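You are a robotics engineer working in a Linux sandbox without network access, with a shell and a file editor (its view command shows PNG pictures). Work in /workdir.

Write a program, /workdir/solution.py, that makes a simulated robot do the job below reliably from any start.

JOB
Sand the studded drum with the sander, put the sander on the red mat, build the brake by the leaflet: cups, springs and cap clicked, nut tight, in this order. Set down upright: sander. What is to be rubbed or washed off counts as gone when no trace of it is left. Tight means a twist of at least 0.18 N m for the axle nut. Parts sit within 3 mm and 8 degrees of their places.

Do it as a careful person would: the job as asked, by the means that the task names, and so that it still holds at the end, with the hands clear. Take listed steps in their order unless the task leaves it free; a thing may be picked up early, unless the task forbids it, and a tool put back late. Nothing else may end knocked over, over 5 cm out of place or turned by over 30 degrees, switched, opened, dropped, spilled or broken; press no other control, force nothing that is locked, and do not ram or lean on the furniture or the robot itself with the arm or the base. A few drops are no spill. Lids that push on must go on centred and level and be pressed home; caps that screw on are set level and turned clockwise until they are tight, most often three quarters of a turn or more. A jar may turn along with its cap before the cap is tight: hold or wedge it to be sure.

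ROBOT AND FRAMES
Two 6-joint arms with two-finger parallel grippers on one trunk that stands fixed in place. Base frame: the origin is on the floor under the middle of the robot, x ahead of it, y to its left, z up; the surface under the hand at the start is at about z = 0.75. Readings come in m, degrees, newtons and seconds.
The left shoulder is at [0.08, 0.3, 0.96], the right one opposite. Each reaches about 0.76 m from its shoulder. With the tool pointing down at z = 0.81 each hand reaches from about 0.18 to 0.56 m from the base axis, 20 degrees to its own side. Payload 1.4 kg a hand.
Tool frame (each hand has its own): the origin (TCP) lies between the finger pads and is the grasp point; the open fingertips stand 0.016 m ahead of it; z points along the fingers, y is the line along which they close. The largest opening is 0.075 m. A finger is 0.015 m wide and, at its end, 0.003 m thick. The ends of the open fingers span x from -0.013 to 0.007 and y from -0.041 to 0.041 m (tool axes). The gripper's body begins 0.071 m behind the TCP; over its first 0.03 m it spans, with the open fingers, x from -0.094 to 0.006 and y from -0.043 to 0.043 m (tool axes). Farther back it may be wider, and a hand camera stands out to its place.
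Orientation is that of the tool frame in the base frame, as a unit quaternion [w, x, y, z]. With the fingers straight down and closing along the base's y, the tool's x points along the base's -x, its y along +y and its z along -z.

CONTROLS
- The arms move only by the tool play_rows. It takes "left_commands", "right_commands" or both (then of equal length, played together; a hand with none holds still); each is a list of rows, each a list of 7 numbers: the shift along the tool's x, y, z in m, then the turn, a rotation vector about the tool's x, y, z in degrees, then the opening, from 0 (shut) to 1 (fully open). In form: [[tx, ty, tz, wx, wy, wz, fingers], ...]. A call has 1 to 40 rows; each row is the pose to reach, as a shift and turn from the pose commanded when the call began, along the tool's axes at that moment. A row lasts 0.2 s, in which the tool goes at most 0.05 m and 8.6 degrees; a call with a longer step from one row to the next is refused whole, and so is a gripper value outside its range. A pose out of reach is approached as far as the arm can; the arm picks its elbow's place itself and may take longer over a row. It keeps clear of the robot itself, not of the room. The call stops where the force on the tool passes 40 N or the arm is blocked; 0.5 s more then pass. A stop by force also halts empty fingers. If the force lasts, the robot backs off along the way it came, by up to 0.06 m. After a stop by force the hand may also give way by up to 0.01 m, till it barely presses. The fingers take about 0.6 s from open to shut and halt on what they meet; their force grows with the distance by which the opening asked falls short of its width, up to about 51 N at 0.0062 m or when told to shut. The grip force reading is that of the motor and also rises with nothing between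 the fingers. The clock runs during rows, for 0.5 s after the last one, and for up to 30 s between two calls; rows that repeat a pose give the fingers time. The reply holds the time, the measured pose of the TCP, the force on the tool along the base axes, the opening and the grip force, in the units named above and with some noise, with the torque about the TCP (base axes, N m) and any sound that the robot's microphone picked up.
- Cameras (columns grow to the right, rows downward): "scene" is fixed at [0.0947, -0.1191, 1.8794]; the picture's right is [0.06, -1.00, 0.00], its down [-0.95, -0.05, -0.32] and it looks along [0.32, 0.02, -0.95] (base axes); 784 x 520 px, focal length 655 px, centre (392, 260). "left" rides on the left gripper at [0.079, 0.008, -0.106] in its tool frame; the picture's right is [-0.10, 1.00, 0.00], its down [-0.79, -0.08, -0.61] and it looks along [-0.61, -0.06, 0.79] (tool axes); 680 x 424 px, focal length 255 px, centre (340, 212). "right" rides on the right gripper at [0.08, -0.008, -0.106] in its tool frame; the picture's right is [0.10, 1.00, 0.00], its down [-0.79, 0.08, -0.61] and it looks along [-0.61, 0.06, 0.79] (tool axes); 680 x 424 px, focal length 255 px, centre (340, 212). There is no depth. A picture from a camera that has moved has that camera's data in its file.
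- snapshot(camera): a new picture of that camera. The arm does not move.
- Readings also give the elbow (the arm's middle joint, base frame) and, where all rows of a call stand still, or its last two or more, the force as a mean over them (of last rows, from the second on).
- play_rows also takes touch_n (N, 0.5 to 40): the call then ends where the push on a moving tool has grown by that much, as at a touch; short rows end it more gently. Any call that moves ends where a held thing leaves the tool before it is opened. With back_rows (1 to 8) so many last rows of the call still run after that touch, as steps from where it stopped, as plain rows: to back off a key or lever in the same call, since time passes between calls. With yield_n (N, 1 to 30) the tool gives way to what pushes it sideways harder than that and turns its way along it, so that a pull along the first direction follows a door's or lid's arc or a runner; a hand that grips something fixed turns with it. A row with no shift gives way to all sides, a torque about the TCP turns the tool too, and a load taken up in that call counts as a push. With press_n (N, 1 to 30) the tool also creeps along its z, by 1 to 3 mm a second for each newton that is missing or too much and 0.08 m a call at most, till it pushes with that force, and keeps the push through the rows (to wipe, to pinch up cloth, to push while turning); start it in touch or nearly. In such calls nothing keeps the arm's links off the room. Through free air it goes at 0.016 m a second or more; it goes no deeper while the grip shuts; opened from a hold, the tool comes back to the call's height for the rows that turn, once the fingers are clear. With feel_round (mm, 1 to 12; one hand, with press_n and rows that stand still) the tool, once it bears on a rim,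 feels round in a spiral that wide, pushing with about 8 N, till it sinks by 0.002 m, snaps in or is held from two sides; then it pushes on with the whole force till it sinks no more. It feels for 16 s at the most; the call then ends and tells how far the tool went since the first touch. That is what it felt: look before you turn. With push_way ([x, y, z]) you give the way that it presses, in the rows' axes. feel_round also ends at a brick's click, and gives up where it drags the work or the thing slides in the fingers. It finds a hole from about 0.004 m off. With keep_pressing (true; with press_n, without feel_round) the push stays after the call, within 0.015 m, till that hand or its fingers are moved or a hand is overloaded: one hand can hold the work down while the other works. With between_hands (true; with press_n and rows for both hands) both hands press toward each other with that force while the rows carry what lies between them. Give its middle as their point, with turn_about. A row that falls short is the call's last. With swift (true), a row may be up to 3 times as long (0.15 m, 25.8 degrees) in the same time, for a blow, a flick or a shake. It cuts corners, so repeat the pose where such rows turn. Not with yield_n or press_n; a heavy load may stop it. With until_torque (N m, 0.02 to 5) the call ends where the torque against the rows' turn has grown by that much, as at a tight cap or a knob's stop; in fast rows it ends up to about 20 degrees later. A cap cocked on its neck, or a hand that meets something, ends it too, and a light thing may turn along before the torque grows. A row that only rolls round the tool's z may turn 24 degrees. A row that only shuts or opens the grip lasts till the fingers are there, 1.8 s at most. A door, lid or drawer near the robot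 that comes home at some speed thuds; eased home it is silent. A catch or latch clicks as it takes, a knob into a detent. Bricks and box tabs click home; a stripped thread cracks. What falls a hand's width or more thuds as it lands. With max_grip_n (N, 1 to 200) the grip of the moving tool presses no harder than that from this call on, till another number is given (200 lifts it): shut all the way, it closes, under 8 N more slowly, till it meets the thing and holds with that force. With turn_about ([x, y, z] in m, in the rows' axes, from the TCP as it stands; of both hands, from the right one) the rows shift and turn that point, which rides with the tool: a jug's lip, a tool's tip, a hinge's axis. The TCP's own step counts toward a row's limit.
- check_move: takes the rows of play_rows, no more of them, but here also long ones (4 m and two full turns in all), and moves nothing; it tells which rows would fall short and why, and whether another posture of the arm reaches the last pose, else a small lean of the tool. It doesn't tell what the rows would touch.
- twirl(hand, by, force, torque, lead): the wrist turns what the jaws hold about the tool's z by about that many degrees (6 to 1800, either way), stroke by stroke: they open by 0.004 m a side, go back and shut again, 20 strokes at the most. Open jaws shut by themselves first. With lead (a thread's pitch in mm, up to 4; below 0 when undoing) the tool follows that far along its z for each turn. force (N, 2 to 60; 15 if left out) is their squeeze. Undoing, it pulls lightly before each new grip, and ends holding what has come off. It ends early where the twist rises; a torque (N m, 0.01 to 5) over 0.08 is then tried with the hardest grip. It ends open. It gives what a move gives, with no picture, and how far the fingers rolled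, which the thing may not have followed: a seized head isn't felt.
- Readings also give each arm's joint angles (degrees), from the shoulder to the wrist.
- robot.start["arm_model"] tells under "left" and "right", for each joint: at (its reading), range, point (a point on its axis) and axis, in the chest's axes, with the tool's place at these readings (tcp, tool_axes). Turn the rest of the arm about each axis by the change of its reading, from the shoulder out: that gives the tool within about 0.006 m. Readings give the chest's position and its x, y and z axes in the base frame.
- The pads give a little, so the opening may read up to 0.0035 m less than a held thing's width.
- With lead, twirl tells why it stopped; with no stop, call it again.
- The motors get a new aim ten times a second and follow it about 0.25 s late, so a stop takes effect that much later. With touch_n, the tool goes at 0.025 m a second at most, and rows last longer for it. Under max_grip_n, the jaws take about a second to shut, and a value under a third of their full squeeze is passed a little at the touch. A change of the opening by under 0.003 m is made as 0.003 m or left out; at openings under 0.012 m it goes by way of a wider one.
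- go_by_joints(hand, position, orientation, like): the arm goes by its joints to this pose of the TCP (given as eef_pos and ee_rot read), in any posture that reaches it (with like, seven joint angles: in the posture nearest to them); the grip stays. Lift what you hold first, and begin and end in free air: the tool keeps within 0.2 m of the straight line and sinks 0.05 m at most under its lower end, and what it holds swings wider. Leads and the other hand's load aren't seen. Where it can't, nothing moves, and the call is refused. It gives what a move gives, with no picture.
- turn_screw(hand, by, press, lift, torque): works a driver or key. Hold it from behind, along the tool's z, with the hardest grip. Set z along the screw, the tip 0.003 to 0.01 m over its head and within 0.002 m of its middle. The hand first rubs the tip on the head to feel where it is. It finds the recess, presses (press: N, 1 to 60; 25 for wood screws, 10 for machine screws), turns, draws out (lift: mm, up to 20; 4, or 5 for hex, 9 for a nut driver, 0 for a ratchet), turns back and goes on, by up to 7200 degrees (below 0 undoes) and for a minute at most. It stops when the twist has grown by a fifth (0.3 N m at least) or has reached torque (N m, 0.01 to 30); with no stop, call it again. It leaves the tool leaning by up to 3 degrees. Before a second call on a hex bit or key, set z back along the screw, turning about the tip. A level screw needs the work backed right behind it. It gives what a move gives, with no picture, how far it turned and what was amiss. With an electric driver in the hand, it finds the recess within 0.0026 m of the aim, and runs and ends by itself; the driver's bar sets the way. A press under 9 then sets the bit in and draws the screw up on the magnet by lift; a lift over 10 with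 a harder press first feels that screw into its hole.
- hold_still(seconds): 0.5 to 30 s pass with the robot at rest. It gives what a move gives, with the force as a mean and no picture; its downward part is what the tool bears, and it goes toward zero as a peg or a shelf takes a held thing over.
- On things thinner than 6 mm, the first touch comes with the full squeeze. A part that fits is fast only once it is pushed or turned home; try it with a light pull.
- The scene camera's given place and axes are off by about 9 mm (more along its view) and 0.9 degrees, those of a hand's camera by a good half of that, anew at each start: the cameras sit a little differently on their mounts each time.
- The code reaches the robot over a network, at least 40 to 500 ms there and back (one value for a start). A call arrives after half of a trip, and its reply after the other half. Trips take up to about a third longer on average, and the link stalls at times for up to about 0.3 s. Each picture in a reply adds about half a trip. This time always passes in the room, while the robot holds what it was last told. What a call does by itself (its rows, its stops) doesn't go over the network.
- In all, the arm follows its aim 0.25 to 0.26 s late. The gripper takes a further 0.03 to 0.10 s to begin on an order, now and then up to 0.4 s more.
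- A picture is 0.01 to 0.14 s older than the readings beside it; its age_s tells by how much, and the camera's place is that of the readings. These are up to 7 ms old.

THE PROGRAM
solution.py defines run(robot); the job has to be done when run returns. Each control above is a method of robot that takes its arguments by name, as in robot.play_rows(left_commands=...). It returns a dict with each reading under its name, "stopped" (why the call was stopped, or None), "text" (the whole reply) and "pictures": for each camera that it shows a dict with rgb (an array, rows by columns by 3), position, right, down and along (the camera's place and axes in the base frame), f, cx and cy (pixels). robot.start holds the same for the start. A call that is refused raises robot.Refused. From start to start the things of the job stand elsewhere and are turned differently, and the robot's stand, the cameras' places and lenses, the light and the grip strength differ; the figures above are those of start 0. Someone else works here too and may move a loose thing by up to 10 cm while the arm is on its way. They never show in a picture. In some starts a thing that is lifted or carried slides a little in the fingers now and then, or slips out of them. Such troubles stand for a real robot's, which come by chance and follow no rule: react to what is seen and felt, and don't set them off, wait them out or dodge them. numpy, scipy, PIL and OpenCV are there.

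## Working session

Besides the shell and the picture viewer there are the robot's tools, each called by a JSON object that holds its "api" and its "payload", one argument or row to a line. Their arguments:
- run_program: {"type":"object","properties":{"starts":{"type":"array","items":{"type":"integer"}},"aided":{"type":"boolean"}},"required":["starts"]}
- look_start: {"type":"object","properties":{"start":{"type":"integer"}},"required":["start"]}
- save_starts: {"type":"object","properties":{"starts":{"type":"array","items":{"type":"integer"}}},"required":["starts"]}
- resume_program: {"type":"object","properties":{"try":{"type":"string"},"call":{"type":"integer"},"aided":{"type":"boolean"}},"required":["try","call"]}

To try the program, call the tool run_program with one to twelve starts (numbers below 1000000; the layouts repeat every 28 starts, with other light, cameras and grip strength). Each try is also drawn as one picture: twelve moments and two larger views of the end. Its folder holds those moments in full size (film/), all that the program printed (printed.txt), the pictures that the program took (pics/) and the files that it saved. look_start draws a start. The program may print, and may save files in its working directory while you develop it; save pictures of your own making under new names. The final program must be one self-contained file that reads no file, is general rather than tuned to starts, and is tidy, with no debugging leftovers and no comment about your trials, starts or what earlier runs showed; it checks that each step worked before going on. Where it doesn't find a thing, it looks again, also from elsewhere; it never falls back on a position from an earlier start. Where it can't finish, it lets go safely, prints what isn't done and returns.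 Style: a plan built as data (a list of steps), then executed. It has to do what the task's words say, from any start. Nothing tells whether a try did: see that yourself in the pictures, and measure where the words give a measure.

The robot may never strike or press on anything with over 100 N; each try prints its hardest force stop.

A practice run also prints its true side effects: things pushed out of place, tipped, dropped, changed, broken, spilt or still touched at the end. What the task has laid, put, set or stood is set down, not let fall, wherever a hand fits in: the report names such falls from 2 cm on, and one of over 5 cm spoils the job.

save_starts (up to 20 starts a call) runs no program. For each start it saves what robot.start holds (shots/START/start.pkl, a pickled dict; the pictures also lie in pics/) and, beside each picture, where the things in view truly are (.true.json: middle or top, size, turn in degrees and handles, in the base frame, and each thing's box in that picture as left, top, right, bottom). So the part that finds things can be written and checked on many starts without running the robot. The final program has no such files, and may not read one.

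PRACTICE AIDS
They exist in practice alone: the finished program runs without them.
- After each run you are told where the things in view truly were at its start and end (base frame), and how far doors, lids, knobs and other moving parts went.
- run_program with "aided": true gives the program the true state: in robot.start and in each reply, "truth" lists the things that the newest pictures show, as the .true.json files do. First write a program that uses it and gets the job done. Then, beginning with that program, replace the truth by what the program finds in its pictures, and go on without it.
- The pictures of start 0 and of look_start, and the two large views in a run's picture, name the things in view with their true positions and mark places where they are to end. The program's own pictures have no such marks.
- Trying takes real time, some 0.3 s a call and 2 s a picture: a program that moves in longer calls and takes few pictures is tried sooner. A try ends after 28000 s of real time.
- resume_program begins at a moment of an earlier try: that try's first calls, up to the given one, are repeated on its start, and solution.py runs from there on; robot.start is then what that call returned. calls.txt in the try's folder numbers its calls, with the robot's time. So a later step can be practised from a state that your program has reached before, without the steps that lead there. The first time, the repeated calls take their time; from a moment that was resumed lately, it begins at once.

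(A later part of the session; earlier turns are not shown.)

```bash
cd /workdir && cat src/f_parts.py src/g_hand.py
```

```text
# ---------------------------------------------------------------------------------------------
# The things of the job. The plate's x points from the anchor pins to the cylinder's pocket.
# ---------------------------------------------------------------------------------------------

DECK, COLLAR_TOP, SHOULDER_TOP, SPINDLE_TOP = 45.3, 70.5, 137.9, 156.4
ANCHOR, HOLD_DOWN, SPRING_HOLE, POCKET = (-55.2, 16.1), (0.1, 56.45), (37.0, 43.3), 56.0
ANCHOR_TOP, HOLD_DOWN_TOP, SHOE_WEB, DRUM_FOOT = 66.4, 68.7, 59.3, 41.5

PLATE_SHAPE = joined(
    lathe([(0, 36.3, 0), (100.45, 36.3, 1), (100.45, 45.3, 1), (97.55, 45.3, 3), (97.55, 38.2, 0), (71.8, 38.2, 0),
           (71.8, DECK, 0), (0, DECK, 0)], OLIVE, 96, 3),
    lathe([(0, DECK, 0), (14, DECK, 1), (14, COLLAR_TOP, 1), (9.93, COLLAR_TOP, 0), (9.93, SHOULDER_TOP - 1, 1),
           (8.93, SHOULDER_TOP, 1), (6.6, SHOULDER_TOP, 0), (6.6, SPINDLE_TOP - 1.5, 1), (5.1, SPINDLE_TOP, 1),
           (0, SPINDLE_TOP, 0)], GREY),
    *(pin(4.92, DECK, ANCHOR_TOP, 2, GREY).placed(shift(ANCHOR[0], s * ANCHOR[1])) for s in (1, -1)),
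    *(pin(2.24, DECK, HOLD_DOWN_TOP, 1, GREY).placed(shift(HOLD_DOWN[0], s * HOLD_DOWN[1])) for s in (1, -1)),
    unmatched(prism(box(-75, 75, -75, 75), 0, 11, RED)))

CYLINDER_BOOT = lathe([(0, 13.1, 0), (9.45, 13.1, 0), (9.45, 16.55, 1), (6.95, 18.95, 1), (0, 18.95, 0)], BLACK)
CYLINDER_SHAPE = joined(
    joined(lathe([(0, -13.1, 0), (9.8, -13.1, 2), (10.85, -12.1, 1), (10.85, 12.1, 1), (9.8, 13.1, 2), (0, 13.1, 0)], STEEL),
           CYLINDER_BOOT, CYLINDER_BOOT.placed(rx(180))).placed(shift(z=16) @ ry(90)),
    prism(box(-11.75, 11.75, -9.6, 9.6), 0, 10.1, STEEL, marks=(1, 2)))

# The right shoe about the plate's axis, with z = 0 in the middle of its web; the left one is the same turned over.
SHOE_SHAPE = joined(
    prism(np.r_[arc(66, 207.3, 333.7, 24), [(64.1, -20.3), (48.5, -20.3)], arc(45.3, 324.5, 215, 16),
                arc(10.4, 23.4, 203.9, 5, (-55, -15.7))], -1.4, 1.4, BLACK, [ring(5.37, 20, (-55, -15.7))], (1, 1), 1.5),
    prism(np.r_[arc(68.5, 207.3, 333.7, 24), arc(66, 333.7, 207.3, 24)], -14, 14, BLACK, marks=(1, 1)),
    prism(np.r_[arc(71.9, 211.8, 329.5, 24), arc(68.5, 329.5, 211.8, 24)], -13.5, 13.5, CREAM, marks=(1, 3))
).placed(shift(-0.07, -0.88) @ rz(-0.49))

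CUP_SHAPE = lathe([(2.75, 0, 0), (8.5, 0, 0), (8.5, 1.8, 1), (6.3, 1.8, 0), (6.3, 10.2, 0), (8.5, 10.2, 0), (8.5, 12, 3),
                   (2.75, 12, 3), (2.75, 0, 0)], BRASS, 48, 1.5)

# The spring about its coil's middle, hooks down.
SPRING_HOOK = rod((24, 0, 0.2), (42.6, 0, -5.05), 1.3, RED) + rod((42.6, 0, -5.05), (43.3, 0, -13), 1.3, RED)
SPRING_SHAPE = joined(lathe([(0, -24, 0), (5.1, -24, 1), (5.1, 24, 1), (0, 24, 0)], RED).placed(ry(90)),
                      SPRING_HOOK, SPRING_HOOK.placed(rz(180)))

BEARING_SHAPE = lathe([(10.1, 0, 0), (21, 0, 0), (21, 12, 3), (18.45, 12, 3), (18.45, 11.4, 0), (13.15, 11.4, 0),
                       (13.15, 12, 3), (10.1, 12, 3), (10.1, 0, 0)], STEEL)
SPACER_SHAPE = lathe([(10.3, 0, 0), (13.35, 0, 1), (13.35, 44, 2), (10.3, 44, 3), (10.3, 0, 0)], BLACK)
WASHER_SHAPE = lathe([(7.4, 0, 0), (16, 0, 0), (16, 3, 3), (7.4, 3, 3), (7.4, 0, 0)], STEEL)
NUT_SHAPE = prism(ring(12.6, 6), 0, 12, BRASS, [ring(7.2, 24)], (1, 3), 1.5)
CAP_SHAPE = lathe([(0, 0, 0), (29.5, 0, 0), (29.5, 7.3, 3), (24.85, 7.3, 0), (24.85, 25.4, 3), (20.5, 30, 1), (0, 30, 0)], STEEL)

CONE = np.array([(74.85, 45.1), (48.5, 66.8)])
DRUM_SHAPE = joined(
    unmatched(lathe([(0, 0, 0), (94, 0, 0), (94, 14, 0), (89, 36, 0), (*CONE[0], 0), (0, CONE[0, 1], 0)], STEEL)),
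    lathe([(CONE[0, 0] + 0.5, CONE[0, 1], 0), (*CONE[0], 2), (*CONE[1], 2), (CONE[1, 0] - 0.5, CONE[1, 1], 0)], RUST, 96, 3),
    lathe([(*CONE[1], 0), (47.5, 66, 0), (27.8, 66, 0), (27.8, 95, 1), (26.8, 96, 2), (21.15, 96, 2), (21.15, 85.1, 0),
           (14.7, 85.1, 2), (14.7, 40, 0), (0, 40, 0)], STEEL),
    *(pin(4.6, 66, 87.4, 0.3, GOLD).placed(rz(angle) @ shift(38.05)) for angle in (45, 135, 225, 315)))

SANDER_SHAPE = (prism(box(-30, 30, -16, 16), 0, 15.1, BLACK, marks=(1, 1))
                + prism(box(-28.5, 28.5, -14, 14), 15.1, 36, YELLOW, marks=(2, 1)))
MAT_SHAPE = prism(box(-48, 48, -36, 36), 0, 5, RED, marks=(1, 1), spacing=3)


RACK_SHAPE = joined(prism(box(-45, 45, -16, 16), 0, 10.7, CREAM),
                    *(prism(box(x - 2, x + 2, -16, 16), 10.7, 14, CREAM, marks=(0, 2)) for x in (-38, -22, 22, 38)))
STAND_SHAPE = prism(box(-22, 22, -20, 20), 0, 3, CREAM) + prism(box(-22, 22, -10, 10), 3, 12, CREAM, marks=(0, 2))


# ---------------------------------------------------------------------------------------------
# A hand: where it truly is, and how its soft, sticky joints are brought to a pose.
# ---------------------------------------------------------------------------------------------

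FULL_OPENING = 75.0
JOINT_RANGE = np.array([[-140, -80, 24, -84, 8, -114], [165, 112, 170, 84, 172, 114]])
USUAL_TORQUES = np.array([0, 9, 5, 0.7, 0, 0])
PLAY = 0.18
ERROR_SIGMA = np.array([[1.0, 0.8, 0.8, 1.5, 1.8, 2.2],       # of the joints' zeros
                        [0.0, 0.03, 0.04, 0.15, 0.15, 0.2],   # of their bend under 1 N m
                        [0.04, 0.03, 0.02, 0.02, 0.04, 0.04]])  # of their backlash
ERROR_MEAN = np.array([[0.0] * 6, [0.0, 0.045, 0.03, 0.6, 0.7, 0.3], [0.16, 0.04, 0.0, 0.0, 0.07, 0.06]])
WOBBLE = np.array([0.05, 0.04, 0.05, 0.12, 0.12, 0.12])

# z; x of the edge on the camera's side and of the far edge; y of the inner and the outer face
FINGER_SECTIONS = [(-49, 6.3, -67.1, 3.1, 23.4), (-39, 6.3, -56.2, 2.6, 19.3), (-27, 6.3, -44.4, 2.0, 14.3),
                   (-15, 6.3, -33.5, 1.5, 9.0), (-3, 6.2, -23.1, 0.95, 6.0), (7, 6.2, -14.6, 0.5, 4.5),
                   (14, 6.2, -8.6, 0.2, 3.2), (16, 5.5, -6.2, 0.3, 2.9), (17, 4.2, -4.1, 0.6, 2.3)]
FINGERS = {s: loft([[(x, s * y, z) for x, y in [(far, inner), (near, inner), (near, outer), (far, outer)][::s]]
                    for z, near, far, inner, outer in FINGER_SECTIONS], BLACK, ends=(0, 1)) for s in (1, -1)}
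PALM = (prism(box(-95, 8, -66, 66), -84, -49, BLACK) + prism(box(-85, -10, -34, 34), -250, -84, BLACK)).faces


def read_pose(reply, side):
    pose = shift(*np.array(reply[f"{side}_eef_pos"]) * 1000 - BENCH)
    pose[:3, :3] = Rotation.from_quat(np.roll(reply[f"{side}_ee_rot"], -1)).as_matrix()
    return pose


class Gripper:
    """Where a hand, its fingers and its camera truly are, given the readings."""

    def __init__(self, belief, side, start):
        self.belief, self.side = belief, side
        self.mount = inv(read_pose(start, side)) @ Picture(start["pictures"][side]).told
        self.joints = np.delete(start[f"{side}_joint angles"], 2)
        self.slack = np.zeros(6)
        belief.reset((side, "errors"), ERROR_SIGMA.ravel(), ERROR_MEAN.ravel())
        belief.reset((side, "wobble"), WOBBLE)
        belief.reset((side, "foot"), [4.0, 3.0, 2.0, 0.3, 0.5, 0.0])
        belief.reset((side, "mount"), [4.5, 3.5, 4.5, 0.3, 0.3, 0.3])
        belief.reset((side, "jaws"), [0.2])
        self.opening = FULL_OPENING
        self.weight, self.bears = 0.0, np.zeros(3)   # of the load, and where on the tool it hangs
        self.push = np.zeros(3)                      # the force that the tool is to put on what it touches
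        self.read(start)

    def read(self, reply, way=()):
        """Takes in a reply; way: joint angles that the arm has passed since the last one."""
        joints = inverse(self.side, read_pose(reply, self.side))
        told = np.delete(reply[f"{self.side}_joint angles"], 2)
        if not np.abs(joints - told).max() < 0.5:
            joints = told
        steps = np.diff([self.joints, *way, joints], axis=0)
        for step in steps:
            self.slack = np.clip(self.slack + step / PLAY, -1, 1)
        kept = np.exp(-np.abs(steps).sum(0) / 12)
        self.belief.fade((self.side, "wobble"), kept, WOBBLE * np.sqrt(1 - kept ** 2))
        opening = reply[f"{self.side}_opening"] * 1000
        if opening != self.opening:
            self.belief.reset((self.side, "jaws"), [0.1 if opening > FULL_OPENING - 0.5 else 0.4 if opening else 3.0])
        self.joints, self.opening = joints, opening
        self.force = np.array(reply[f"{self.side}_ft_force"])
        self.torque = np.array(reply[f"{self.side}_wrist_torque"])
        self.terms = self.error_terms(joints, self.slack)

    def burden(self, joints):
        """The torques on the joints from the load and from the push."""
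        point = apply(forward(self.side, joints), self.bears)
        return joint_torques(self.side, joints, -self.weight * UP - self.push, point)

    def error_terms(self, joints, slack):
        torques = weight_torques(self.side, joints) + self.burden(joints) - USUAL_TORQUES
        return np.hstack([np.eye(6), np.diag(torques), -np.diag(slack)])

    def error(self, x):
        blocks = self.belief.blocks
        return self.terms @ x[blocks[self.side, "errors"]] + x[blocks[self.side, "wobble"]]

    def frame(self, x):
        links = link_poses(self.side, self.joints + self.error(x))
        motion, turns = np.zeros((6, len(x))), screws(self.side, links)
        motion[:, self.belief.blocks[self.side, "errors"]] = turns @ self.terms
        motion[:, self.belief.blocks[self.side, "wobble"]] = turns
        motion[:, self.belief.blocks[self.side, "foot"]] = adjoint(shift(*shoulder(self.side)))
        return self.foot(x) @ links[-1], motion

    def foot(self, x):
        place = shift(*shoulder(self.side))
        return place @ step_pose(x[self.belief.blocks[self.side, "foot"]]) @ inv(place)

    def camera(self, x):
        return self.belief.stepped(x, (self.side, "mount"), self.frame(x), self.mount, shift(*self.mount[:3, 3]))

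    def finger(self, sign, x):
        (pose, motion), block = self.frame(x), self.belief.blocks[self.side, "jaws"]
        motion[:3, block] = sign * pose[:3, 1:2] / 2
        return pose @ shift(y=sign * (self.opening + x[block][0]) / 2), motion

    @property
    def pose(self):
        return self.frame(self.belief.mean)[0]

    @property
    def eye(self):
        return self.camera(self.belief.mean)[0]

    @property
    def body(self):
        return apply(self.pose, PALM)

    @property
    def sights(self):
        return [Sight(shape, functools.partial(self.finger, sign)) for sign, shape in FINGERS.items()]


ROWS_PER_CALL, ROW_SHIFT, ROW_TURN = 40, 42.0, 7.5
FRICTION = np.array([0.35, 0.9, 0.6, 0.45, 0.45, 0.45])          # how far each joint trails its aim
STIFFNESS = np.array([1.4, 1.4, 1.4, 0.175, 0.175, 0.175])       # N m for each degree that it trails


class Failed(Exception):
    """A step did not work."""


def between(first, second, share):
    """The pose that is a share of the way from one pose to another."""
    return first @ step_pose(share * pose_step(inv(first) @ second))


def row_count(first, second, pace):
    step = pose_step(inv(first) @ second)
    return max(np.linalg.norm(step[:3]) / min(pace, ROW_SHIFT), np.linalg.norm(step[3:]) / ROW_TURN)


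class Hand(Gripper):
    def __init__(self, robot, belief, side):
        super().__init__(belief, side, robot.start)
        self.robot, self.aim, self.jaws, self.synced = robot, self.joints.copy(), FULL_OPENING, False
        self.ahead, self.bias = np.zeros(6), np.zeros(6)
        self.held, self.grasp, self.parked = None, None, False

    def joints_for(self, pose):
        """The readings at which the tool is truly at a pose."""
        joints = inverse(self.side, inv(self.foot(self.belief.mean)) @ pose)
        if np.isnan(joints).any():
            raise Failed(f"the {self.side} arm is too short")
        errors = self.belief.mean[self.belief.blocks[self.side, "errors"]]
        return joints - self.error(self.belief.mean) - (self.error_terms(joints, self.slack) - self.terms) @ errors

    def play(self, aims, jaws=None, **options):
        """Sends joint aims as rows, and tells why the robot stopped, if it did."""
        self.jaws = self.jaws if jaws is None else float(np.clip(jaws, 0, FULL_OPENING))
        rows, stride = [], 3.0 if options.get("swift") else 1.05
        for last, aim in zip([self.aim, *aims], aims):
            count = int(row_count(forward(self.side, last), forward(self.side, aim), ROW_SHIFT) / stride) + 1
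            rows += list(np.linspace(last, aim, count + 1)[1:])
        for first in range(0, len(rows), ROWS_PER_CALL):
            batch = np.clip(rows[first:first + ROWS_PER_CALL], JOINT_RANGE[0] - 4, JOINT_RANGE[1] + 3)
            origin = inv(forward(self.side, self.aim))
            commands = [[*pose_step(origin @ forward(self.side, aim)) / [1e3, 1e3, 1e3, 1, 1, 1], self.jaws / FULL_OPENING]
                        for aim in batch]
            reply = self.robot.play_rows(**{f"{self.side}_commands": np.array(commands).tolist()}, **options)
            way = list(itertools.accumulate(batch, lambda q, aim: np.clip(q, aim - FRICTION, aim + FRICTION),
                                            initial=self.joints))
            self.read(reply, way if not reply["stopped"] and np.abs(batch - self.aim).max() > 4 else ())
            self.aim, self.reply = batch[-1], reply
            trouble = reply["stopped"] or next((reply[key] for key in reply if "out of reach" in key), None)
            if trouble:
                self.aim, self.synced = self.joints.copy(), False
                return trouble
        return None

    def sync(self):
        """In free air: gives the robot an aim outright, as its own is unknown after a stop."""
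        if not self.synced:
            pose = forward(self.side, self.aim)
            quaternion = np.roll(Rotation.from_matrix(pose[:3, :3]).as_quat(), 1)
            self.read(self.robot.go_by_joints(hand=self.side, position=((pose[:3, 3] + BENCH) / 1000).tolist(),
                                              orientation=quaternion.tolist(), like=np.insert(self.aim, 2, 0).tolist()))
            self.synced = True

    def lead(self, way):
        """Aims that draw the joints along a way: each runs ahead by its friction and by its burden."""
        aims = []
        for last, joints in zip([self.joints, *way], way):
            self.ahead = np.clip(self.ahead + 6 * (joints - last), -FRICTION, FRICTION)
            aims.append(joints + self.ahead + self.bias - self.burden(joints) / STIFFNESS)
        return aims

    def follow(self, way, jaws=None, **options):
        return self.play(self.lead(way), jaws, **options)

    def line(self, goal, pace=ROW_SHIFT, start=None):
        """The joint readings along a straight line to a pose."""
        start = self.pose if start is None else start
        count = max(1, int(np.ceil(row_count(start, goal, pace))))
        return [self.joints_for(between(start, goal, k / count)) for k in range(1, count + 1)]

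    def go(self, goal, pace=ROW_SHIFT, jaws=None, **options):
        return self.follow(self.line(goal, pace), jaws, **options)

    def settle(self, goal, point=(0, 0, 0), tolerance=(1.0, 1.0), tries=6):
        """Brings a point of the tool to where a pose has it, within tolerances sideways and in height."""
        for attempt in range(tries + 1):
            miss = apply(goal, point) - apply(self.pose, point)
            off = np.hypot(*miss[:2]) / tolerance[0], abs(miss[2]) / tolerance[1]
            if max(off) < 1 or attempt == tries:
                return max(off)
            target = self.joints_for(goal)
            error = target - self.joints
            self.ahead = np.clip(np.where(error * self.ahead < 0, 0.4 * self.ahead, self.ahead) + 3 * error, -FRICTION, FRICTION)
            self.bias += np.where(np.abs(self.ahead) == FRICTION, 0.3 * error.clip(-1, 1), 0)
            self.play([target + self.ahead + self.bias - self.burden(target) / STIFFNESS])

    def snapshot(self):
        return Picture(self.robot.snapshot(camera=self.side)["pictures"][self.side])


def tool_pose(position, yaw, pitch, roll=0.0):
    """The fingers point down, then are raised by pitch towards the heading yaw."""
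    return shift(*position) @ rz(yaw) @ ry(180 - pitch) @ rz(roll)
```

```bash
cd /workdir && cat src/h_room.py src/i_kinds.py src/j_cell.py
```

```text
# ---------------------------------------------------------------------------------------------
# Room: what stands in the arms' way, and ways round it.
# ---------------------------------------------------------------------------------------------


def cloud(faces, spacing=3.0):
    """Points all over some triangles."""
    counts = np.ceil(np.linalg.norm(faces - np.roll(faces, 1, 1), axis=2).max(1) / spacing + 1e-6).astype(int)
    points = []
    for n in np.unique(counts):
        shares = np.array([(i, j, n - i - j) for i in range(n + 1) for j in range(n + 1 - i)]) / n
        points.append((shares @ faces[counts == n]).reshape(-1, 3))
    points = np.concatenate(points)
    return points[np.unique(np.round(points / spacing * 1.2).astype(int), axis=0, return_index=True)[1]]


FINGER_CLOUDS = {s: np.r_[cloud(shape.faces[shape.faces[..., 2].min(1) > -4], 2.2), cloud(shape.faces, 7)]
                 for s, shape in FINGERS.items()}
FINGER_CORNERS = np.unique(FINGERS[1].faces.reshape(-1, 3), axis=0)
HAND_BALLS = np.array([(x, y, -86, 15) for x in np.linspace(-81, -7, 6) for y in np.linspace(-30, 30, 5)]
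                      + [(x, y, -62, 9) for x in np.linspace(-72, -3, 6) for y in (-25, 25)]
                      + [(-44, y, z, 38) for y, z in ((-12, -115), (12, -115), (0, -140), (0, -166))]
                      + [(x, 0, -114, 14) for x in (10, 30, 50)] + [(84, y, -112, 24) for y in (-8, 8)], float)
ARM_RADIUS, WAY_MARGIN = 42.0, 18.0
PLATFORM = np.array([168.0, 132.0])   # x of the front edge and z of the top of the robot's own stand


def finger_points(opening):
    return np.concatenate([points + [0, s * opening / 2, 0] for s, points in FINGER_CLOUDS.items()])


def finger_height(poses, opening):
    """How high the fingers' lowest point is over the bench."""
    up = poses[..., 2, :3].copy()
    up[..., 1] = -np.abs(up[..., 1])
    return (up @ FINGER_CORNERS.T).min(-1) + up[..., 1] * opening / 2 + poses[..., 2, 3]


def way_back(pose):
    """The way back from a pose of the tool: as upright as the jaws allow."""
    closing = pose[..., :3, 1]
    return unit(UP - closing * closing[..., 2:])


def backed(pose, distance):
    moved = pose.copy()
    moved[..., :3, 3] += way_back(pose) * distance
    return moved


def strain(joints):
    """The cost of a posture: near the arm's full stretch, near a joint's end, or far twisted."""
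    room = np.minimum(joints - JOINT_RANGE[0], JOINT_RANGE[1] - joints)
    ends = (np.clip(1 - room / [20, 20, 35, 20, 20, 15], 0, 1) ** 2).sum(-1) * 3
    return np.nan_to_num(ends + np.abs(joints[..., 4] - 90) / 90 + np.abs(joints[..., 5]) / 150, nan=np.inf, posinf=np.inf)


class Room:
    """The obstacles for one hand, as points; load: points of what it holds, in the tool's frame."""

    def __init__(self, hand, points, load=np.zeros((0, 3))):
        self.side, self.load = hand.side, load
        self.unfoot, self.error = inv(hand.foot(hand.belief.mean)), hand.error(hand.belief.mean)
        self.tree = cKDTree(points, balanced_tree=False, compact_nodes=True)

    def gap(self, points, radii=0.0, far=20.0):
        bound = far + np.max(radii)
        distances = self.tree.query(points, eps=0.05, distance_upper_bound=bound)[0]
        return (distances.clip(0, bound) - radii).min(-1, initial=far)

    def joints(self, poses):
        """The joint angles for poses; NaN where the arm cannot take them or the hand meets the robot or the bench."""
        joints = inverse(self.side, self.unfoot @ poses)
        both = np.stack([joints, joints - self.error])
        fits = np.asarray(((both > JOINT_RANGE[0] + 2) & (both < JOINT_RANGE[1] - 2)).all((0, -1)))
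        centres, radii = apply(poses[fits], HAND_BALLS[:, :3]), HAND_BALLS[:, 3]
        stand = np.linalg.norm(np.maximum(centres[..., ::2] - PLATFORM, 0), axis=-1)
        foot = np.linalg.norm(np.maximum(centres - shoulder(self.side), [-np.inf, -np.inf, 0]), axis=-1) - 108
        fits[fits] = (np.minimum.reduce([stand, foot, centres[..., 2] + 8]) - radii).min(-1) > 3
        return np.where(fits[..., None], joints, np.nan)

    def arm_gap(self, poses, joints):
        elbow, wrist, swing = (link[..., :3, 3] for link in link_poses(self.side, joints)[2:5])
        centres = np.concatenate([np.linspace(elbow, wrist, 8), np.linspace(wrist, swing, 3)[1:]])
        return np.minimum(self.gap(np.moveaxis(centres, 0, -2), ARM_RADIUS),
                          self.gap(apply(poses, HAND_BALLS[:, :3]), HAND_BALLS[:, 3]))

    def free(self, poses, opening):
        """The least free space round the arm, the fingers and the load, for each of some poses."""
        joints = self.joints(poses)
        points = apply(poses, np.r_[finger_points(opening)[::3], self.load])
        gaps = np.minimum.reduce([self.arm_gap(poses, np.nan_to_num(joints)), self.gap(points), points[..., 2].min(-1)])
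        return np.where(np.isnan(joints).any(-1), -100.0, gaps)

    def bounds(self, poses, opening):
        """What speaks against the tool's being at poses, as far as the arm and the bench go."""
        height = finger_height(poses, opening)
        costs, open_ones = np.full(height.shape, np.inf), (height > -0.6) & (poses[..., 2, 2] < -0.1)
        costs[open_ones] = strain(self.joints(poses[open_ones])) + np.clip(1 - height[open_ones] / 1.5, 0, None) / 2
        open_ones = costs < np.inf
        costs[open_ones] += np.where(np.isnan(self.joints(backed(poses[open_ones], 25))).any(-1), np.inf, 0)
        return costs

    def crowding(self, pose, opening):
        """What speaks against a pose, and the way to it, for the things around."""
        arm = self.arm_gap(pose, self.joints(pose))
        if arm < 3:
            return np.inf
        fingers = self.gap(apply(np.stack([pose, backed(pose, 10)]), finger_points(opening)), far=6).min()
        return np.inf if fingers < 1.4 else 2 * max(1 - arm / 15, 0) + 2 * max(1 - fingers / 5, 0)

    def raised(self, pose, height, opening=None):
        """The pose at no less than a height, moved aside as far as the arm and, given an opening, the room need."""
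        asides = np.r_[[[0, 0]], *(ring(radius, 8) for radius in (15, 35, 60, 100, 140))]
        outward = rz(heading(pose[:3, 3] - shoulder(self.side)))
        poses = np.repeat(pose[None], len(asides), 0)
        poses[:, :3, 3] += apply(outward, np.c_[asides, np.full(len(asides), max(height - pose[2, 3], 0))])
        costs = np.linalg.norm(asides, axis=1) + np.where(np.isnan(self.joints(poses)).any(1), np.inf, 0)
        near = np.argsort(costs, kind="stable")[:17]
        if opening is not None and costs[near[0]] < np.inf:
            costs[near] -= 4 * self.free(poses[near], opening)
        return poses[near[costs[near].argmin()]] if costs[near[0]] < np.inf else pose

    def clear_of(self, pose, distance):
        """The pose drawn back from a grasp by a distance, or by as much of it as the arm can."""
        poses = np.array([backed(pose, share * distance) for share in (1, 0.85, 0.7, 0.5, 0.3, 0)])
        return poses[np.isnan(self.joints(poses)).any(1).argmin()]

    def stretch(self, first, second):
        """Poses between two, evenly spread in the joints."""
        ends = inverse(self.side, self.unfoot @ np.stack([first, second]))
        if np.isnan(ends).any():
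            return second[None]
        count = int(max(row_count(first, second, 20), np.abs(ends[1] - ends[0]).max() / 5)) + 1
        return inv(self.unfoot) @ forward(self.side, np.linspace(*ends, count + 1)[1:])

    def way(self, start, goal, opening):
        """Poses that lead to a goal, as low as the room allows; None if there is no way."""
        ends = np.stack([start, goal])
        spaces = self.free(ends, opening)
        if spaces[1] < -5:
            return None
        best, least = None, -15.0
        for height in [None, *np.arange(ends[:, 2, 3].min() + 25, 380, 25)]:
            stops = [start, goal] if height is None else [start, *(self.raised(end, height, opening) for end in ends), goal]
            poses = np.concatenate([self.stretch(*pair) for pair in itertools.pairwise(stops)])
            distances = np.linalg.norm(poses[:, None, :3, 3] - ends[:, :3, 3], axis=2)
            needed = np.where(spaces > -100, spaces - 3 + 0.25 * distances, np.where(distances < 30, -100, WAY_MARGIN))
            gaps = self.free(poses, opening)
            spare = (gaps - needed.min(1).clip(None, WAY_MARGIN)).min()
            if spare >= 0:
                return poses
            if spare > least + 1 and gaps.min() > min(spaces.min() - 2, 3):
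                best, least = poses, spare
        return best
# ---------------------------------------------------------------------------------------------
# Kinds of things, and the ways to take hold of them.
# ---------------------------------------------------------------------------------------------


@dataclass(eq=False)
class Grasp:
    pose: np.ndarray    # of the tool, in the thing's frame
    width: float
    cost: float = 0.0
    last: float = 0.0   # the further cost of fitting the thing with this grasp
    above: float = 0.0  # how far above its seat the thing has to be let go


@functools.cache
def pinch(floor, pitch, depth=11.0):
    """The tool at a pitch, gripping the z axis `depth` ahead of the TCP, with the fingertips down to floor."""
    pose = ry(180 - pitch) @ shift(z=-depth)
    return shift(z=floor - apply(pose, FINGER_CORNERS)[:, 2].min()) @ pose


def touch(height, pitch, opening=0.0):
    """The tool at a pitch, with the lower edge of its fingertips at a height on the z axis."""
    return Grasp(shift(z=height) @ ry(180 - pitch) @ shift(*-TIP_EDGE), opening, (pitch / 30) ** 2)


TIP_EDGE = np.array([4.6, 0.0, 16.7])
PITCHES = (0, 10, 20, 28, 35, 42, 48, 54, 61, 66)


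def upright_grasps(width, floor, depth=11.0, **costs):
    return [Grasp(pinch(floor, pitch, depth), width, **costs) for pitch in PITCHES]


def spins(count):
    return rz(np.arange(count) * 360 / count)


@dataclass(eq=False)
class Kind:
    name: str
    shape: Shape
    turns: np.ndarray   # under which it looks the same
    grasps: list = ()
    spare: float = 12.0  # how much wider than itself the jaws come down on it
    weight: float = 0.0
    touches: list = ()   # of the fingertips, to press it home

    def points(self):
        return cloud(self.shape.faces, 1.6 if np.ptp(self.shape.faces) < 150 else 2.2)

    def middle(self):
        return (self.points.min(0) + self.points.max(0)) / 2


def shoe_grasps(face):
    """Across the rim and lining; face: -1 for the shoe that lies turned over."""
    return [Grasp(rz(face * angle) @ shift(y=-69.8 * face) @ rz(way) @ pinch(3.6, pitch), 6.0, abs(angle) / 80)
            for angle in (-26, -13, 13, 26) for way in (0, 180) for pitch in PITCHES[:-2]]


def spring_grasps():
    """The coil has six flats; a grip on two of them cannot roll."""
    rolls = {30: 0.0, 90: 0.0, 50: 1.0, 72: 1.0, 108: 1.0, 0: 1.5}
    return [Grasp(shift(x) @ rx(roll) @ pinch(floor, pitch, 13), 9.6, abs(x) / 60 + (3 + floor) / 3 + rolls[abs(roll)],
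                  0.0 if abs(roll) == 30 else np.inf)
            for roll in {sign * roll for roll in rolls for sign in (1, -1)}
            for x in (0, -12, -20) for floor in (-3, -1.5) for pitch in PITCHES[1:]]


PLATE = Kind("plate", PLATE_SHAPE, spins(1))
RACK = Kind("rack", RACK_SHAPE, spins(2))
STAND = Kind("stand", STAND_SHAPE, spins(2))
MAT = Kind("red mat", MAT_SHAPE, spins(2))
SANDER = Kind("sander", SANDER_SHAPE, spins(2),
              [Grasp(rz(90) @ pinch(18, pitch, 6), 57.0, last=abs(pitch - 30) / 15) for pitch in PITCHES]
              + upright_grasps(28, 18, 6, last=2.5))
CYLINDER = Kind("wheel cylinder", CYLINDER_SHAPE, spins(2),
                [Grasp(shift(x, 0, 16) @ rx(tilt) @ pinch(-4 if tilt else -7, pitch, 9), 21.7,
                       abs(tilt) / 60 + abs(x) / 6, 0.0 if abs(tilt) < 30 and not x else np.inf)
                 for x in (0, -12) for tilt in (0, -12, 12, -22, 22, -35, 35) for pitch in PITCHES])
RIGHT_SHOE = Kind("right shoe", SHOE_SHAPE, spins(1), shoe_grasps(1))
LEFT_SHOE = Kind("left shoe", SHOE_SHAPE.placed(rx(180)), spins(1), shoe_grasps(-1))
CUP = Kind("cup", CUP_SHAPE, spins(24),
           [grasp for floor in (2.5, 5) for grasp in upright_grasps(17, floor, cost=floor / 10)]
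           + upright_grasps(17, 8, 13, cost=1.0, last=2.0, above=5.5),
           touches=[touch(12, pitch) for pitch in PITCHES[1:]])
SPRING = Kind("spring", SPRING_SHAPE, spins(2), spring_grasps(), 7.0,
              touches=[replace(straddle, pose=rx(roll) @ rz(skew) @ straddle.pose, cost=straddle.cost + abs(skew) / 30 + abs(roll) / 15)
                       for skew in (0, -15, 15, -30, 30) for roll in (0, -8, 8) for pitch in PITCHES[1:]
                       for straddle in [touch(3.5, pitch, 6.0 / np.cos(np.radians(skew)))]])
BEARING = Kind("bearing", BEARING_SHAPE, spins(24), upright_grasps(42, 2.5) + upright_grasps(42, 7, 13, cost=0.5))
SPACER = Kind("spacer", SPACER_SHAPE, spins(24), upright_grasps(26.7, 20, 6))
DRUM = Kind("drum", DRUM_SHAPE, spins(4), 
            [Grasp(rz(skew) @ grasp.pose, grasp.width, abs(skew) / 30) for skew in (0, -12, 12) for grasp in upright_grasps(55.6, 73, 5)],
            weight=6.0)
WASHER = Kind("washer", WASHER_SHAPE, spins(24), upright_grasps(32, 0.3), 8.0)
NUT = Kind("nut", NUT_SHAPE, spins(6), upright_grasps(21.8, 2.5))
CAP = Kind("cap", CAP_SHAPE, spins(24), upright_grasps(49.7, 10, 8))


# ---------------------------------------------------------------------------------------------
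# The cell: both hands and all known things; looking and travelling.
# ---------------------------------------------------------------------------------------------

LEAFLET = cloud(prism(box(150, 260, -230, 230), 0, 270, GREY).faces, 8)
LOOSE_IN_HAND = np.array([0.5, 0.1, 0.5, 1.0, 2.5, 0.7])


class Watcher:
    """The fixed camera over the bench."""

    side, held, sights, body = "scene", None, [], NO_FACES

    def __init__(self, robot, belief):
        self.robot, self.belief, self.told = robot, belief, Picture(robot.start["pictures"]["scene"]).told
        belief.reset("scene", [6.0, 6.0, 10.0, 0.7, 0.7, 0.7])

    def camera(self, x):
        return self.belief.stepped(x, "scene", (np.eye(4), np.zeros((6, len(x)))), self.told, self.told)

    @property
    def eye(self):
        return self.camera(self.belief.mean)[0]

    def snapshot(self):
        return Picture(self.robot.snapshot(camera="scene")["pictures"]["scene"])


class Cell:
    def __init__(self, robot):
        self.robot, self.belief = robot, Belief()
        self.watcher = Watcher(robot, self.belief)
        self.hands = [Hand(robot, self.belief, side) for side in SIDES]
        self.things, self.plate = [], None

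    def add(self, kind, pose, sigma):
        self.things.append(Thing(self.belief, kind, pose, sigma))
        return self.things[-1]

    def other(self, hand):
        return self.hands[1 - self.hands.index(hand)]

    def room(self, hand, without=()):
        points = [apply(thing.pose, thing.kind.points) for thing in self.things
                  if thing not in without and not isinstance(thing.holder, Hand)]
        points.append(apply(self.plate.pose, LEAFLET) if self.plate else np.zeros((1, 3)))
        held = hand.held
        load = apply(inv(hand.pose) @ held.pose, held.kind.points[::len(held.kind.points) // 250 + 1]) if held else np.zeros((0, 3))
        return Room(hand, np.concatenate(points), load)

    def travel(self, hand, goal, jaws=None):
        """Goes to a pose by a free way."""
        if not self.other(hand).parked:
            self.park(self.other(hand))
        self.move(hand, goal, jaws)

    def move(self, hand, goal, jaws=None):
        opening = hand.opening if jaws is None else max(jaws, hand.opening)
        way = self.room(hand).way(hand.pose, goal, opening)
        if way is None:
            raise Failed(f"no free way for the {hand.side} hand")
        joints = [hand.joints_for(pose) for pose in way]
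        hand.parked = False
        trouble = hand.follow(joints + joints[-1:], jaws)
        if trouble:
            raise Failed(f"the {hand.side} hand was stopped: {trouble}")

    def park(self, hand):
        s = SIDES[hand.side]
        self.move(hand, tool_pose([260, s * 580, 220], s * 55, 28))
        hand.parked = True

    def slid(self, picture, camera, sight, reach):
        """The unknowns, changed so that a sight lies where its whole outline fits best."""
        belief = self.belief
        (pose,), chain = belief.relative(belief.mean, camera, [sight])
        outline = Outline(picture, sight.shape, pose)
        slopes = outline.slopes(pose) @ chain
        linked = slopes @ belief.cov
        return belief.mean + linked.T @ np.linalg.solve(linked @ slopes.T + 30 * np.eye(len(slopes)),
                                                        outline.across @ outline.slide(reach)[0])

    def look(self, hand, things, reach=0, picture=None):
        """Takes a picture and sharpens the belief by it; tells whether the things were where they are thought to be."""
        picture = picture or hand.snapshot()
        if hand.held in things:
            hand.held.loosen(LOOSE_IN_HAND)
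        eye = inv(hand.eye)
        near = [thing for thing in self.things if thing not in things
                and picture.shows(apply(eye @ thing.pose, thing.kind.points[::40])).any()]
        hiders = np.concatenate([hand.body] + [apply(thing.pose, thing.kind.shape.faces) for thing in near])
        start = self.slid(picture, hand.camera, things[0].sight, reach) if reach else None
        fit = self.belief.fit(picture, hand.camera, [thing.sight for thing in things] + hand.sights, hiders, start=start)
        good = fit.surprise < 8 and all(score > 0.42 or count < 15 for score, count in zip(fit.scores, fit.counts))
        if good:
            self.belief.accept(fit)
        DEBUG(self, hand, picture, things, fit, good)
        return good
```

```bash
cd /workdir && cat src/k_route.py src/l_moves.py
```

```text
# ---------------------------------------------------------------------------------------------
# Routes: which hand takes a thing by which grasp, and where it is set down for a new grasp.
# ---------------------------------------------------------------------------------------------

REGRASP_COST = 1.5
FREE_BENCH = box(-215, 100, -420, 340)   # in the plate's frame
BEARING_TOP, COIL_FLAT = 12.0, 4.8
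ACROSS_BEARING = ((0, 6.5), (0, -6.5), (8, 0), (-8, 0))


@dataclass
class Leg:
    """One carry: the thing counts as lying at `source` for the grasp, and is put at `target`."""
    hand: Hand
    grasp: Grasp
    source: np.ndarray
    target: np.ndarray
    final: bool


class Holds:
    """The cost of holding a thing at each of some places by each hand and grasp; rough until it is checked."""

    def __init__(self, rooms, pairs, places, spare, costs=0.0, final=False):
        self.rooms, self.pairs, self.places = rooms, pairs, places
        self.openings = np.minimum([grasp.width + spare for _, grasp in pairs], FULL_OPENING)
        self.tools = places[:, :, None] @ np.array([grasp.pose for _, grasp in pairs])
        self.tools[..., 2, 3] += [grasp.above * final for _, grasp in pairs]
        self.costs = np.zeros(self.tools.shape[:3]) + costs
        for hand, room in rooms.items():
            own = np.array([pair[0] is hand for pair in pairs])
            self.costs[..., own] += room.bounds(self.tools[:, :, own], self.openings[own])
        self.checked = self.costs == np.inf
        self.best = self.costs.min(1)

    def turn(self, place, pair):
        return self.costs[place, :, pair].argmin()

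    def pose(self, place, pair):
        return self.places[place, self.turn(place, pair)]

    def check(self, place, pair):
        """Makes a cost exact; tells whether it was so already."""
        key = place, self.turn(place, pair), pair
        if self.checked[key]:
            return True
        self.costs[key] += self.rooms[self.pairs[pair][0]].crowding(self.tools[key], self.openings[pair]) - 0.15
        self.checked[key], self.best[place, pair] = True, self.costs[place, :, pair].min()
        return False


def bench_spots(cell, thing, level):
    """Open places on the bench, each with its cost; level: the thing's pose as it lies there."""
    others = np.concatenate([apply(other.pose, other.kind.points[::4])[:, :2] for other in cell.things if other is not thing])
    size = np.linalg.norm(thing.kind.points - thing.kind.middle, axis=1).max()
    low, high = FREE_BENCH[0] + size / 3, FREE_BENCH[2] - size / 3
    grid = apply(cell.plate.pose, np.mgrid[low[0]:high[0]:15, low[1]:high[1]:15, 0:1].reshape(3, -1).T)[:, :2]
    space = cKDTree(others).query(grid)[0] - size
    reach = np.min([np.abs(np.linalg.norm(grid - shoulder(side)[:2], axis=1) - 380) for side in SIDES], 0)
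    costs = np.clip(1 - space / 45, 0, None)
    level = shift(*-apply(level, thing.kind.middle)[:2]) @ level
    spots, taken = [], []
    for k in np.argsort(costs + reach / 400):
        if space[k] > 8 and len(taken) < 10 and all(np.linalg.norm(grid[k] - place) > 70 for place in taken):
            taken.append(grid[k])
            yaws = np.arange(0, 360 / (2 if thing.kind in (CYLINDER, SANDER) else 1), 30) if len(thing.kind.turns) < 4 else [0]
            spots += [(shift(*grid[k]) @ rz(yaw) @ level, costs[k]) for yaw in yaws]
    return spots


def spots_for(cell, thing):
    """Where a thing can be set down for a new grasp."""
    kind = thing.kind
    lying = shift(z=5.2) @ rx(72) if kind is SPRING else shift(z=-kind.shape.faces[..., 2].min())
    spots = bench_spots(cell, thing, lying)
    if kind is CYLINDER:
        spots += [(cell.plate.pose @ shift(x, y, DECK) @ rz(yaw), 0.5)
                  for x in (-30, 30) for y in (-42, 42) for yaw in range(0, 180, 15)]
    if kind is SPRING:
        spots += [(shift(*apply(other.pose, [0, 0, BEARING_TOP + COIL_FLAT])) @ rz(yaw) @ shift(*aside) @ rx(roll), 0.3)
                  for other in cell.things if other.kind is BEARING and not other.holder
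                  for roll, end in ((0, 180), (60, 360)) for yaw in range(0, end, 30) for aside in ACROSS_BEARING]
    return spots


def route(cell, thing, goals, grasps=None):
    """The first leg of the best way to bring a thing to one of some poses, fitting it by one of some grasps."""
    kind, holder = thing.kind, thing.holder
    rooms = {hand: cell.room(hand, [thing]) for hand in cell.hands}
    pairs = [(hand, grasp) for hand in cell.hands for grasp in kind.grasps]
    if holder in cell.hands:
        pairs.append((holder, replace(holder.grasp, pose=inv(thing.pose) @ holder.pose)))
    own_costs = np.array([grasp.cost for _, grasp in pairs])
    last_costs = np.array([grasp.last for _, grasp in pairs])
    ends = Holds(rooms, pairs, np.array([goals]), 3, last_costs, True)
    first = Holds(rooms, pairs, (thing.pose @ kind.turns)[None], kind.spare, own_costs)
    if holder in cell.hands:
        first.costs[:], first.checked[:] = np.inf, True
        first.costs[0, 0, -1] = 0
        first.best = first.costs.min(1)
    spots, spot_costs = zip(*spots_for(cell, thing))
    stops = Holds(rooms, pairs, np.array(spots)[:, None] @ kind.turns, kind.spare)
    retake = np.where(np.arange(len(pairs)) < 2 * len(kind.grasps), own_costs, np.inf)
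    for count in itertools.count():
        to_go, tables = ends.best[0], []
        for _ in range(3):
            takes = stops.best + (retake + to_go)
            puts = stops.best + (takes.min(1) + spot_costs + REGRASP_COST)[:, None]
            tables.append((to_go, takes, puts))
            to_go = np.minimum(to_go, puts.min(0))
        pair = (first.best[0] + to_go).argmin()
        total = first.best[0, pair] + to_go[pair]
        if total == np.inf:
            raise Failed(f"no way to bring the {kind.name}")
        steps = [(first, 0, pair)]
        for direct, takes, puts in tables[::-1]:
            if puts[:, pair].min() < direct[pair]:
                spot = puts[:, pair].argmin()
                steps += [(stops, spot, pair), (stops, spot, takes[spot].argmin())]
                pair = steps[-1][2]
        steps.append((ends, 0, pair))
        if all([holds.check(place, pair) for holds, place, pair in steps]):
            holds, place, pair = steps[1]
            LOG("route", kind.name, total, count, *[f"{pairs[p][0].side[0]}{p % len(kind.grasps)}@{h.pose(s, p)[:3, 3].round().astype(int)}:{h.best[s, p]:.1f}" for h, s, p in steps])
            return Leg(*pairs[pair], first.pose(0, pair), holds.pose(place, pair), holds is ends)


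# ---------------------------------------------------------------------------------------------
# Taking, setting down, fitting and pressing.
# ---------------------------------------------------------------------------------------------

GRIP_POINT = np.array([0.0, 0.0, 11.0])
RESTING = np.array([2.0, 2.0, 0.3, 0.1, 0.1, 3.0])


def take(cell, thing, leg):
    hand, grasp = leg.hand, leg.grasp
    thing.base = thing.base @ inv(thing.pose) @ leg.source
    jaws = min(grasp.width + thing.kind.spare, FULL_OPENING)

    def at(back):
        return backed(thing.pose @ grasp.pose, back)

    cell.travel(hand, cell.room(hand).clear_of(at(0), 50), min(jaws + 20, FULL_OPENING))
    if not cell.look(hand, [thing], 24):
        raise Failed(f"the {thing.kind.name} is not where it was")
    hand.go(at(24), 12, jaws)
    cell.look(hand, [thing])
    hand.settle(at(22), GRIP_POINT, (2.0, 4), 3)
    hand.go(at(0), 6)
    hand.settle(at(0), GRIP_POINT, (1.8, 1.2))
    if finger_height(at(0), jaws) < 2:
        hand.bears, hand.push = GRIP_POINT, -3 * UP
        hand.follow([hand.joints_for(shift(z=-2) @ at(0))] * 2)
    hand.play([hand.aim], 0)
    off, hand.push = pose_step(inv(hand.pose) @ at(0)), np.zeros(3)
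    LOG("took", thing.kind.name, hand.side, "off", off, "opening", hand.opening, hand.force)
    if not -5 < hand.opening - grasp.width < 3:
        raise Failed(f"the {thing.kind.name} is not in the hand")
    hand.held, hand.grasp = thing, grasp
    pivot = shift(*GRIP_POINT) @ ry(angle_of(*(way_back(hand.pose) @ hand.pose[:3, :3])[[2, 0]]))
    thing.put(step_pose(off * [1, 0, 1, 0, 1, 0]) @ inv(grasp.pose), [1.5, 0.6, 1.5, 3.0, 3.0, 1.5], hand, pivot)
    hand.weight, hand.bears = thing.kind.weight, apply(thing.base, thing.kind.middle)
    hand.go(cell.room(hand).raised(hand.pose, hand.pose[2, 3] + 35), 12)
    cell.look(hand, [thing])


def let_go(hand, spare):
    hand.weight, hand.push = 0.0, np.zeros(3)
    hand.follow([hand.joints])
    hand.play([hand.aim], hand.opening + spare)
    hand.held = hand.grasp = None


def tool_for(hand, pose):
    """The pose of the tool at which what it holds is at a pose."""
    return pose @ inv(hand.held.pose) @ hand.pose


def set_down(cell, hand, pose):
    thing = hand.held
    cell.travel(hand, tool_for(hand, shift(z=25) @ pose))
    cell.look(hand, [thing])
    hand.go(tool_for(hand, shift(z=5) @ pose), 8)
    hand.settle(tool_for(hand, shift(z=4) @ pose), GRIP_POINT, (2, 2), 3)
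    hand.push = -1.5 * UP
    hand.go(tool_for(hand, shift(z=-1) @ pose), 3)
    miss = (thing.pose - pose)[:3, 3]
    LOG("down", miss, hand.force)
    let_go(hand, thing.kind.spare)
    thing.put(shift(*miss[:2]) @ pose, RESTING)
    hand.go(cell.room(hand).clear_of(hand.pose, 35), 12)
    cell.look(hand, [thing], 16)


def fetch(cell, thing, goals):
    """Takes a thing so that it can be brought to one of some poses; gives that last leg."""
    for _ in range(10):
        leg = route(cell, thing, goals)
        if leg.hand.held is not thing:
            take(cell, thing, leg)
        elif leg.final:
            return leg
        else:
            set_down(cell, leg.hand, leg.target)
    raise Failed(f"no good hold on the {thing.kind.name}")


@dataclass
class Seat:
    """Where a part belongs, in the plate's frame."""
    kind: Kind
    poses: np.ndarray
    entry: float          # how far above that it meets its mate
    clear: float = 20.0   # from how much higher it has to come straight down
    point: tuple = (0, 0, 0)   # the point of it that is steered
    slack: float = 2.3    # how far above it may stop


class Insertion:
    """Lowers a held thing to a depth above a pose on the plate."""

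    def __init__(self, cell, hand, seat, goal, depth):
        self.cell, self.hand, self.thing, self.seat, self.goal, self.depth = cell, hand, hand.held, seat, goal, depth
        self.point = apply(goal, seat.point)

    def at(self, height, aside=(0, 0), tilt=(0, 0)):
        moved = shift(*self.point + [*aside, height]) @ turn([*tilt, 0]) @ shift(*-self.point)
        return tool_for(self.hand, self.cell.plate.pose @ moved @ self.goal)

    @property
    def off(self):
        return apply(inv(self.cell.plate.pose) @ self.thing.pose, self.seat.point) - self.point

    @property
    def down(self):
        return self.off[2] < self.depth + self.seat.slack

    def look(self):
        self.cell.look(self.hand, [self.cell.plate, self.thing])

    def hover(self, height, aside, tolerance, tries):
        point = apply(inv(self.hand.pose) @ self.thing.pose, self.seat.point)
        self.hand.settle(self.at(height, aside), point, tolerance, tries)

    def sink(self, aside, force=3.0, step=8.0):
        """Goes down by a short stretch; a hard push is let up again at once. Tells how far it got."""
        hand, before, aims = self.hand, self.off[2], []
        hand.bears = apply(inv(hand.pose) @ self.thing.pose, self.thing.kind.middle)
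        for share, strength in zip((0.4, 0.75, 1, 1, 1), (force, force, force, 3, 3)[:4 + (force > 3)]):
            hand.push = -strength * UP
            aims += hand.lead([hand.joints_for(self.at(max(before - share * step, self.depth - 2), aside))])
        trouble = hand.play(aims, swift=force > 3)
        LOG("sink", np.array(aside), force, self.off, pose_step(inv(self.cell.plate.pose) @ self.thing.pose @ inv(self.goal))[3:], hand.force, TT(self.thing), (trouble or "")[:40])
        return before - self.off[2]

    def enter(self):
        """Taps about the entry, most widely along the line of sight, till the thing goes in."""
        hand, entry = self.hand, self.seat.entry
        self.cell.travel(hand, self.at(entry + self.seat.clear))
        self.look()
        self.hover(entry + self.seat.clear, (0, 0), (2, 4), 2)
        asides = np.mgrid[-5:5.1:0.5, -5:5.1:0.5].reshape(2, -1).T
        sight = unit((inv(self.cell.plate.pose) @ hand.eye)[:2, 3] - self.point[:2])
        chances = np.exp(-0.5 * (((asides @ sight) / 2.0) ** 2 + ((asides @ [sight[1], -sight[0]]) / 1.1) ** 2))
        for attempt in range(24):
            aside, hand.push = asides[chances.argmax()], np.zeros(3)
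            hand.go(self.at(entry + 5, aside), 8)
            if attempt % 4 == 0:
                self.look()
            self.hover(entry + 3.5, aside, (0.8, 2.5), 4)
            while self.sink(aside) > 2 and not self.down and self.off[2] > entry - 4:
                pass
            if self.down or self.off[2] < entry - 4:
                return
            chances *= 1 - 0.7 * np.exp(-np.square(asides - self.off[:2]).sum(1) / 1.2)
        raise Failed(f"the {self.thing.kind.name} does not go in")

    def slide(self):
        """Follows the mate down, pushing as hard as the fit asks."""
        force, moved_at = 3.0, 3.0
        while force < 36:
            gain = self.sink(self.off[:2] * 0.6, force, 12.0)
            if gain > 1.5:
                moved_at = force
            if gain < 5:
                if self.off[2] < self.depth + 7 and gain <= 1.5 and force > moved_at:
                    self.look()
                    if self.down:
                        return
                force += 3
        raise Failed(f"the {self.thing.kind.name} is stuck")


def insert(cell, hand, seat, goal, depth):
    insertion = Insertion(cell, hand, seat, goal, depth)
    insertion.enter()
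    if not insertion.down:
        insertion.slide()


def stiff_way(side, joints, point, most=10.0):
    """The way to push down on a point: leaning towards the line from the wrist, which would give way otherwise."""
    line = point - link_poses(side, joints)[3][:3, 3]
    slant = np.radians(min(angle_of(-line[2], np.hypot(*line[:2])), most))
    return unit(line * [1, 1, 0]) * np.sin(slant) - UP * np.cos(slant)


def bear_down(hand, forces=(14, 20, 25, 30, 35, 39)):
    """Pushes down and lets up again, ever harder; tells whether something clicked."""
    joints = hand.joints.copy()
    way = stiff_way(hand.side, joints, apply(forward(hand.side, joints), hand.bears))
    for force in forces:
        aims = []
        for strength in (6, 6, force, force, force, 3):
            hand.push = strength * way
            aims += hand.lead([joints])
        trouble = hand.play(aims, swift=True)
        LOG("bear", force, (trouble or "")[:90], hand.force, hand.joints - joints, aims[2] - joints)
        if hand.reply.get("heard") or trouble:
            break
    clicked = hand.reply.get("heard") == "snap"
    hand.push = np.zeros(3)
    hand.follow([hand.joints] * 2)
    return clicked


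def press(cell, thing):
    """Presses a thing home with the fingertips; tells whether it clicked."""
    rooms = {hand: cell.room(hand, [thing]) for hand in cell.hands}
    pairs = [(hand, touch) for hand in cell.hands for touch in thing.kind.touches]
    places = thing.pose @ thing.kind.turns
    holds = Holds(rooms, pairs, places[None], 0, [touch.cost + hand.parked / 2 for hand, touch in pairs])
    while not holds.check(0, holds.best[0].argmin()):
        pass
    pair = holds.best[0].argmin()
    if holds.best[0, pair] == np.inf:
        raise Failed(f"no way to press the {thing.kind.name}")
    (hand, touch), turned = pairs[pair], thing.kind.turns[holds.turn(0, pair)]
    LOG("press", holds.best[0, pair], hand.side, lean(touch.pose), heading(touch.pose[:3, 2]))

    def at(height):
        return shift(z=height) @ thing.pose @ turned @ touch.pose

    cell.travel(hand, at(20), touch.width)
    cell.look(hand, [cell.plate, thing])
    hand.go(at(5), 8)
    cell.look(hand, [cell.plate, thing])
    hand.settle(at(4), TIP_EDGE, (0.9, 2))
    hand.bears, hand.push = TIP_EDGE, -2.5 * UP
    hand.follow([hand.joints_for(at(height)) for height in (2, 0, -1, -1)])
    LOG("on", apply(inv(thing.pose) @ hand.pose, TIP_EDGE))
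    clicked = bear_down(hand)
    hand.go(cell.room(hand).clear_of(hand.pose, 35), 12)
    hand.sync()
    return clicked
```

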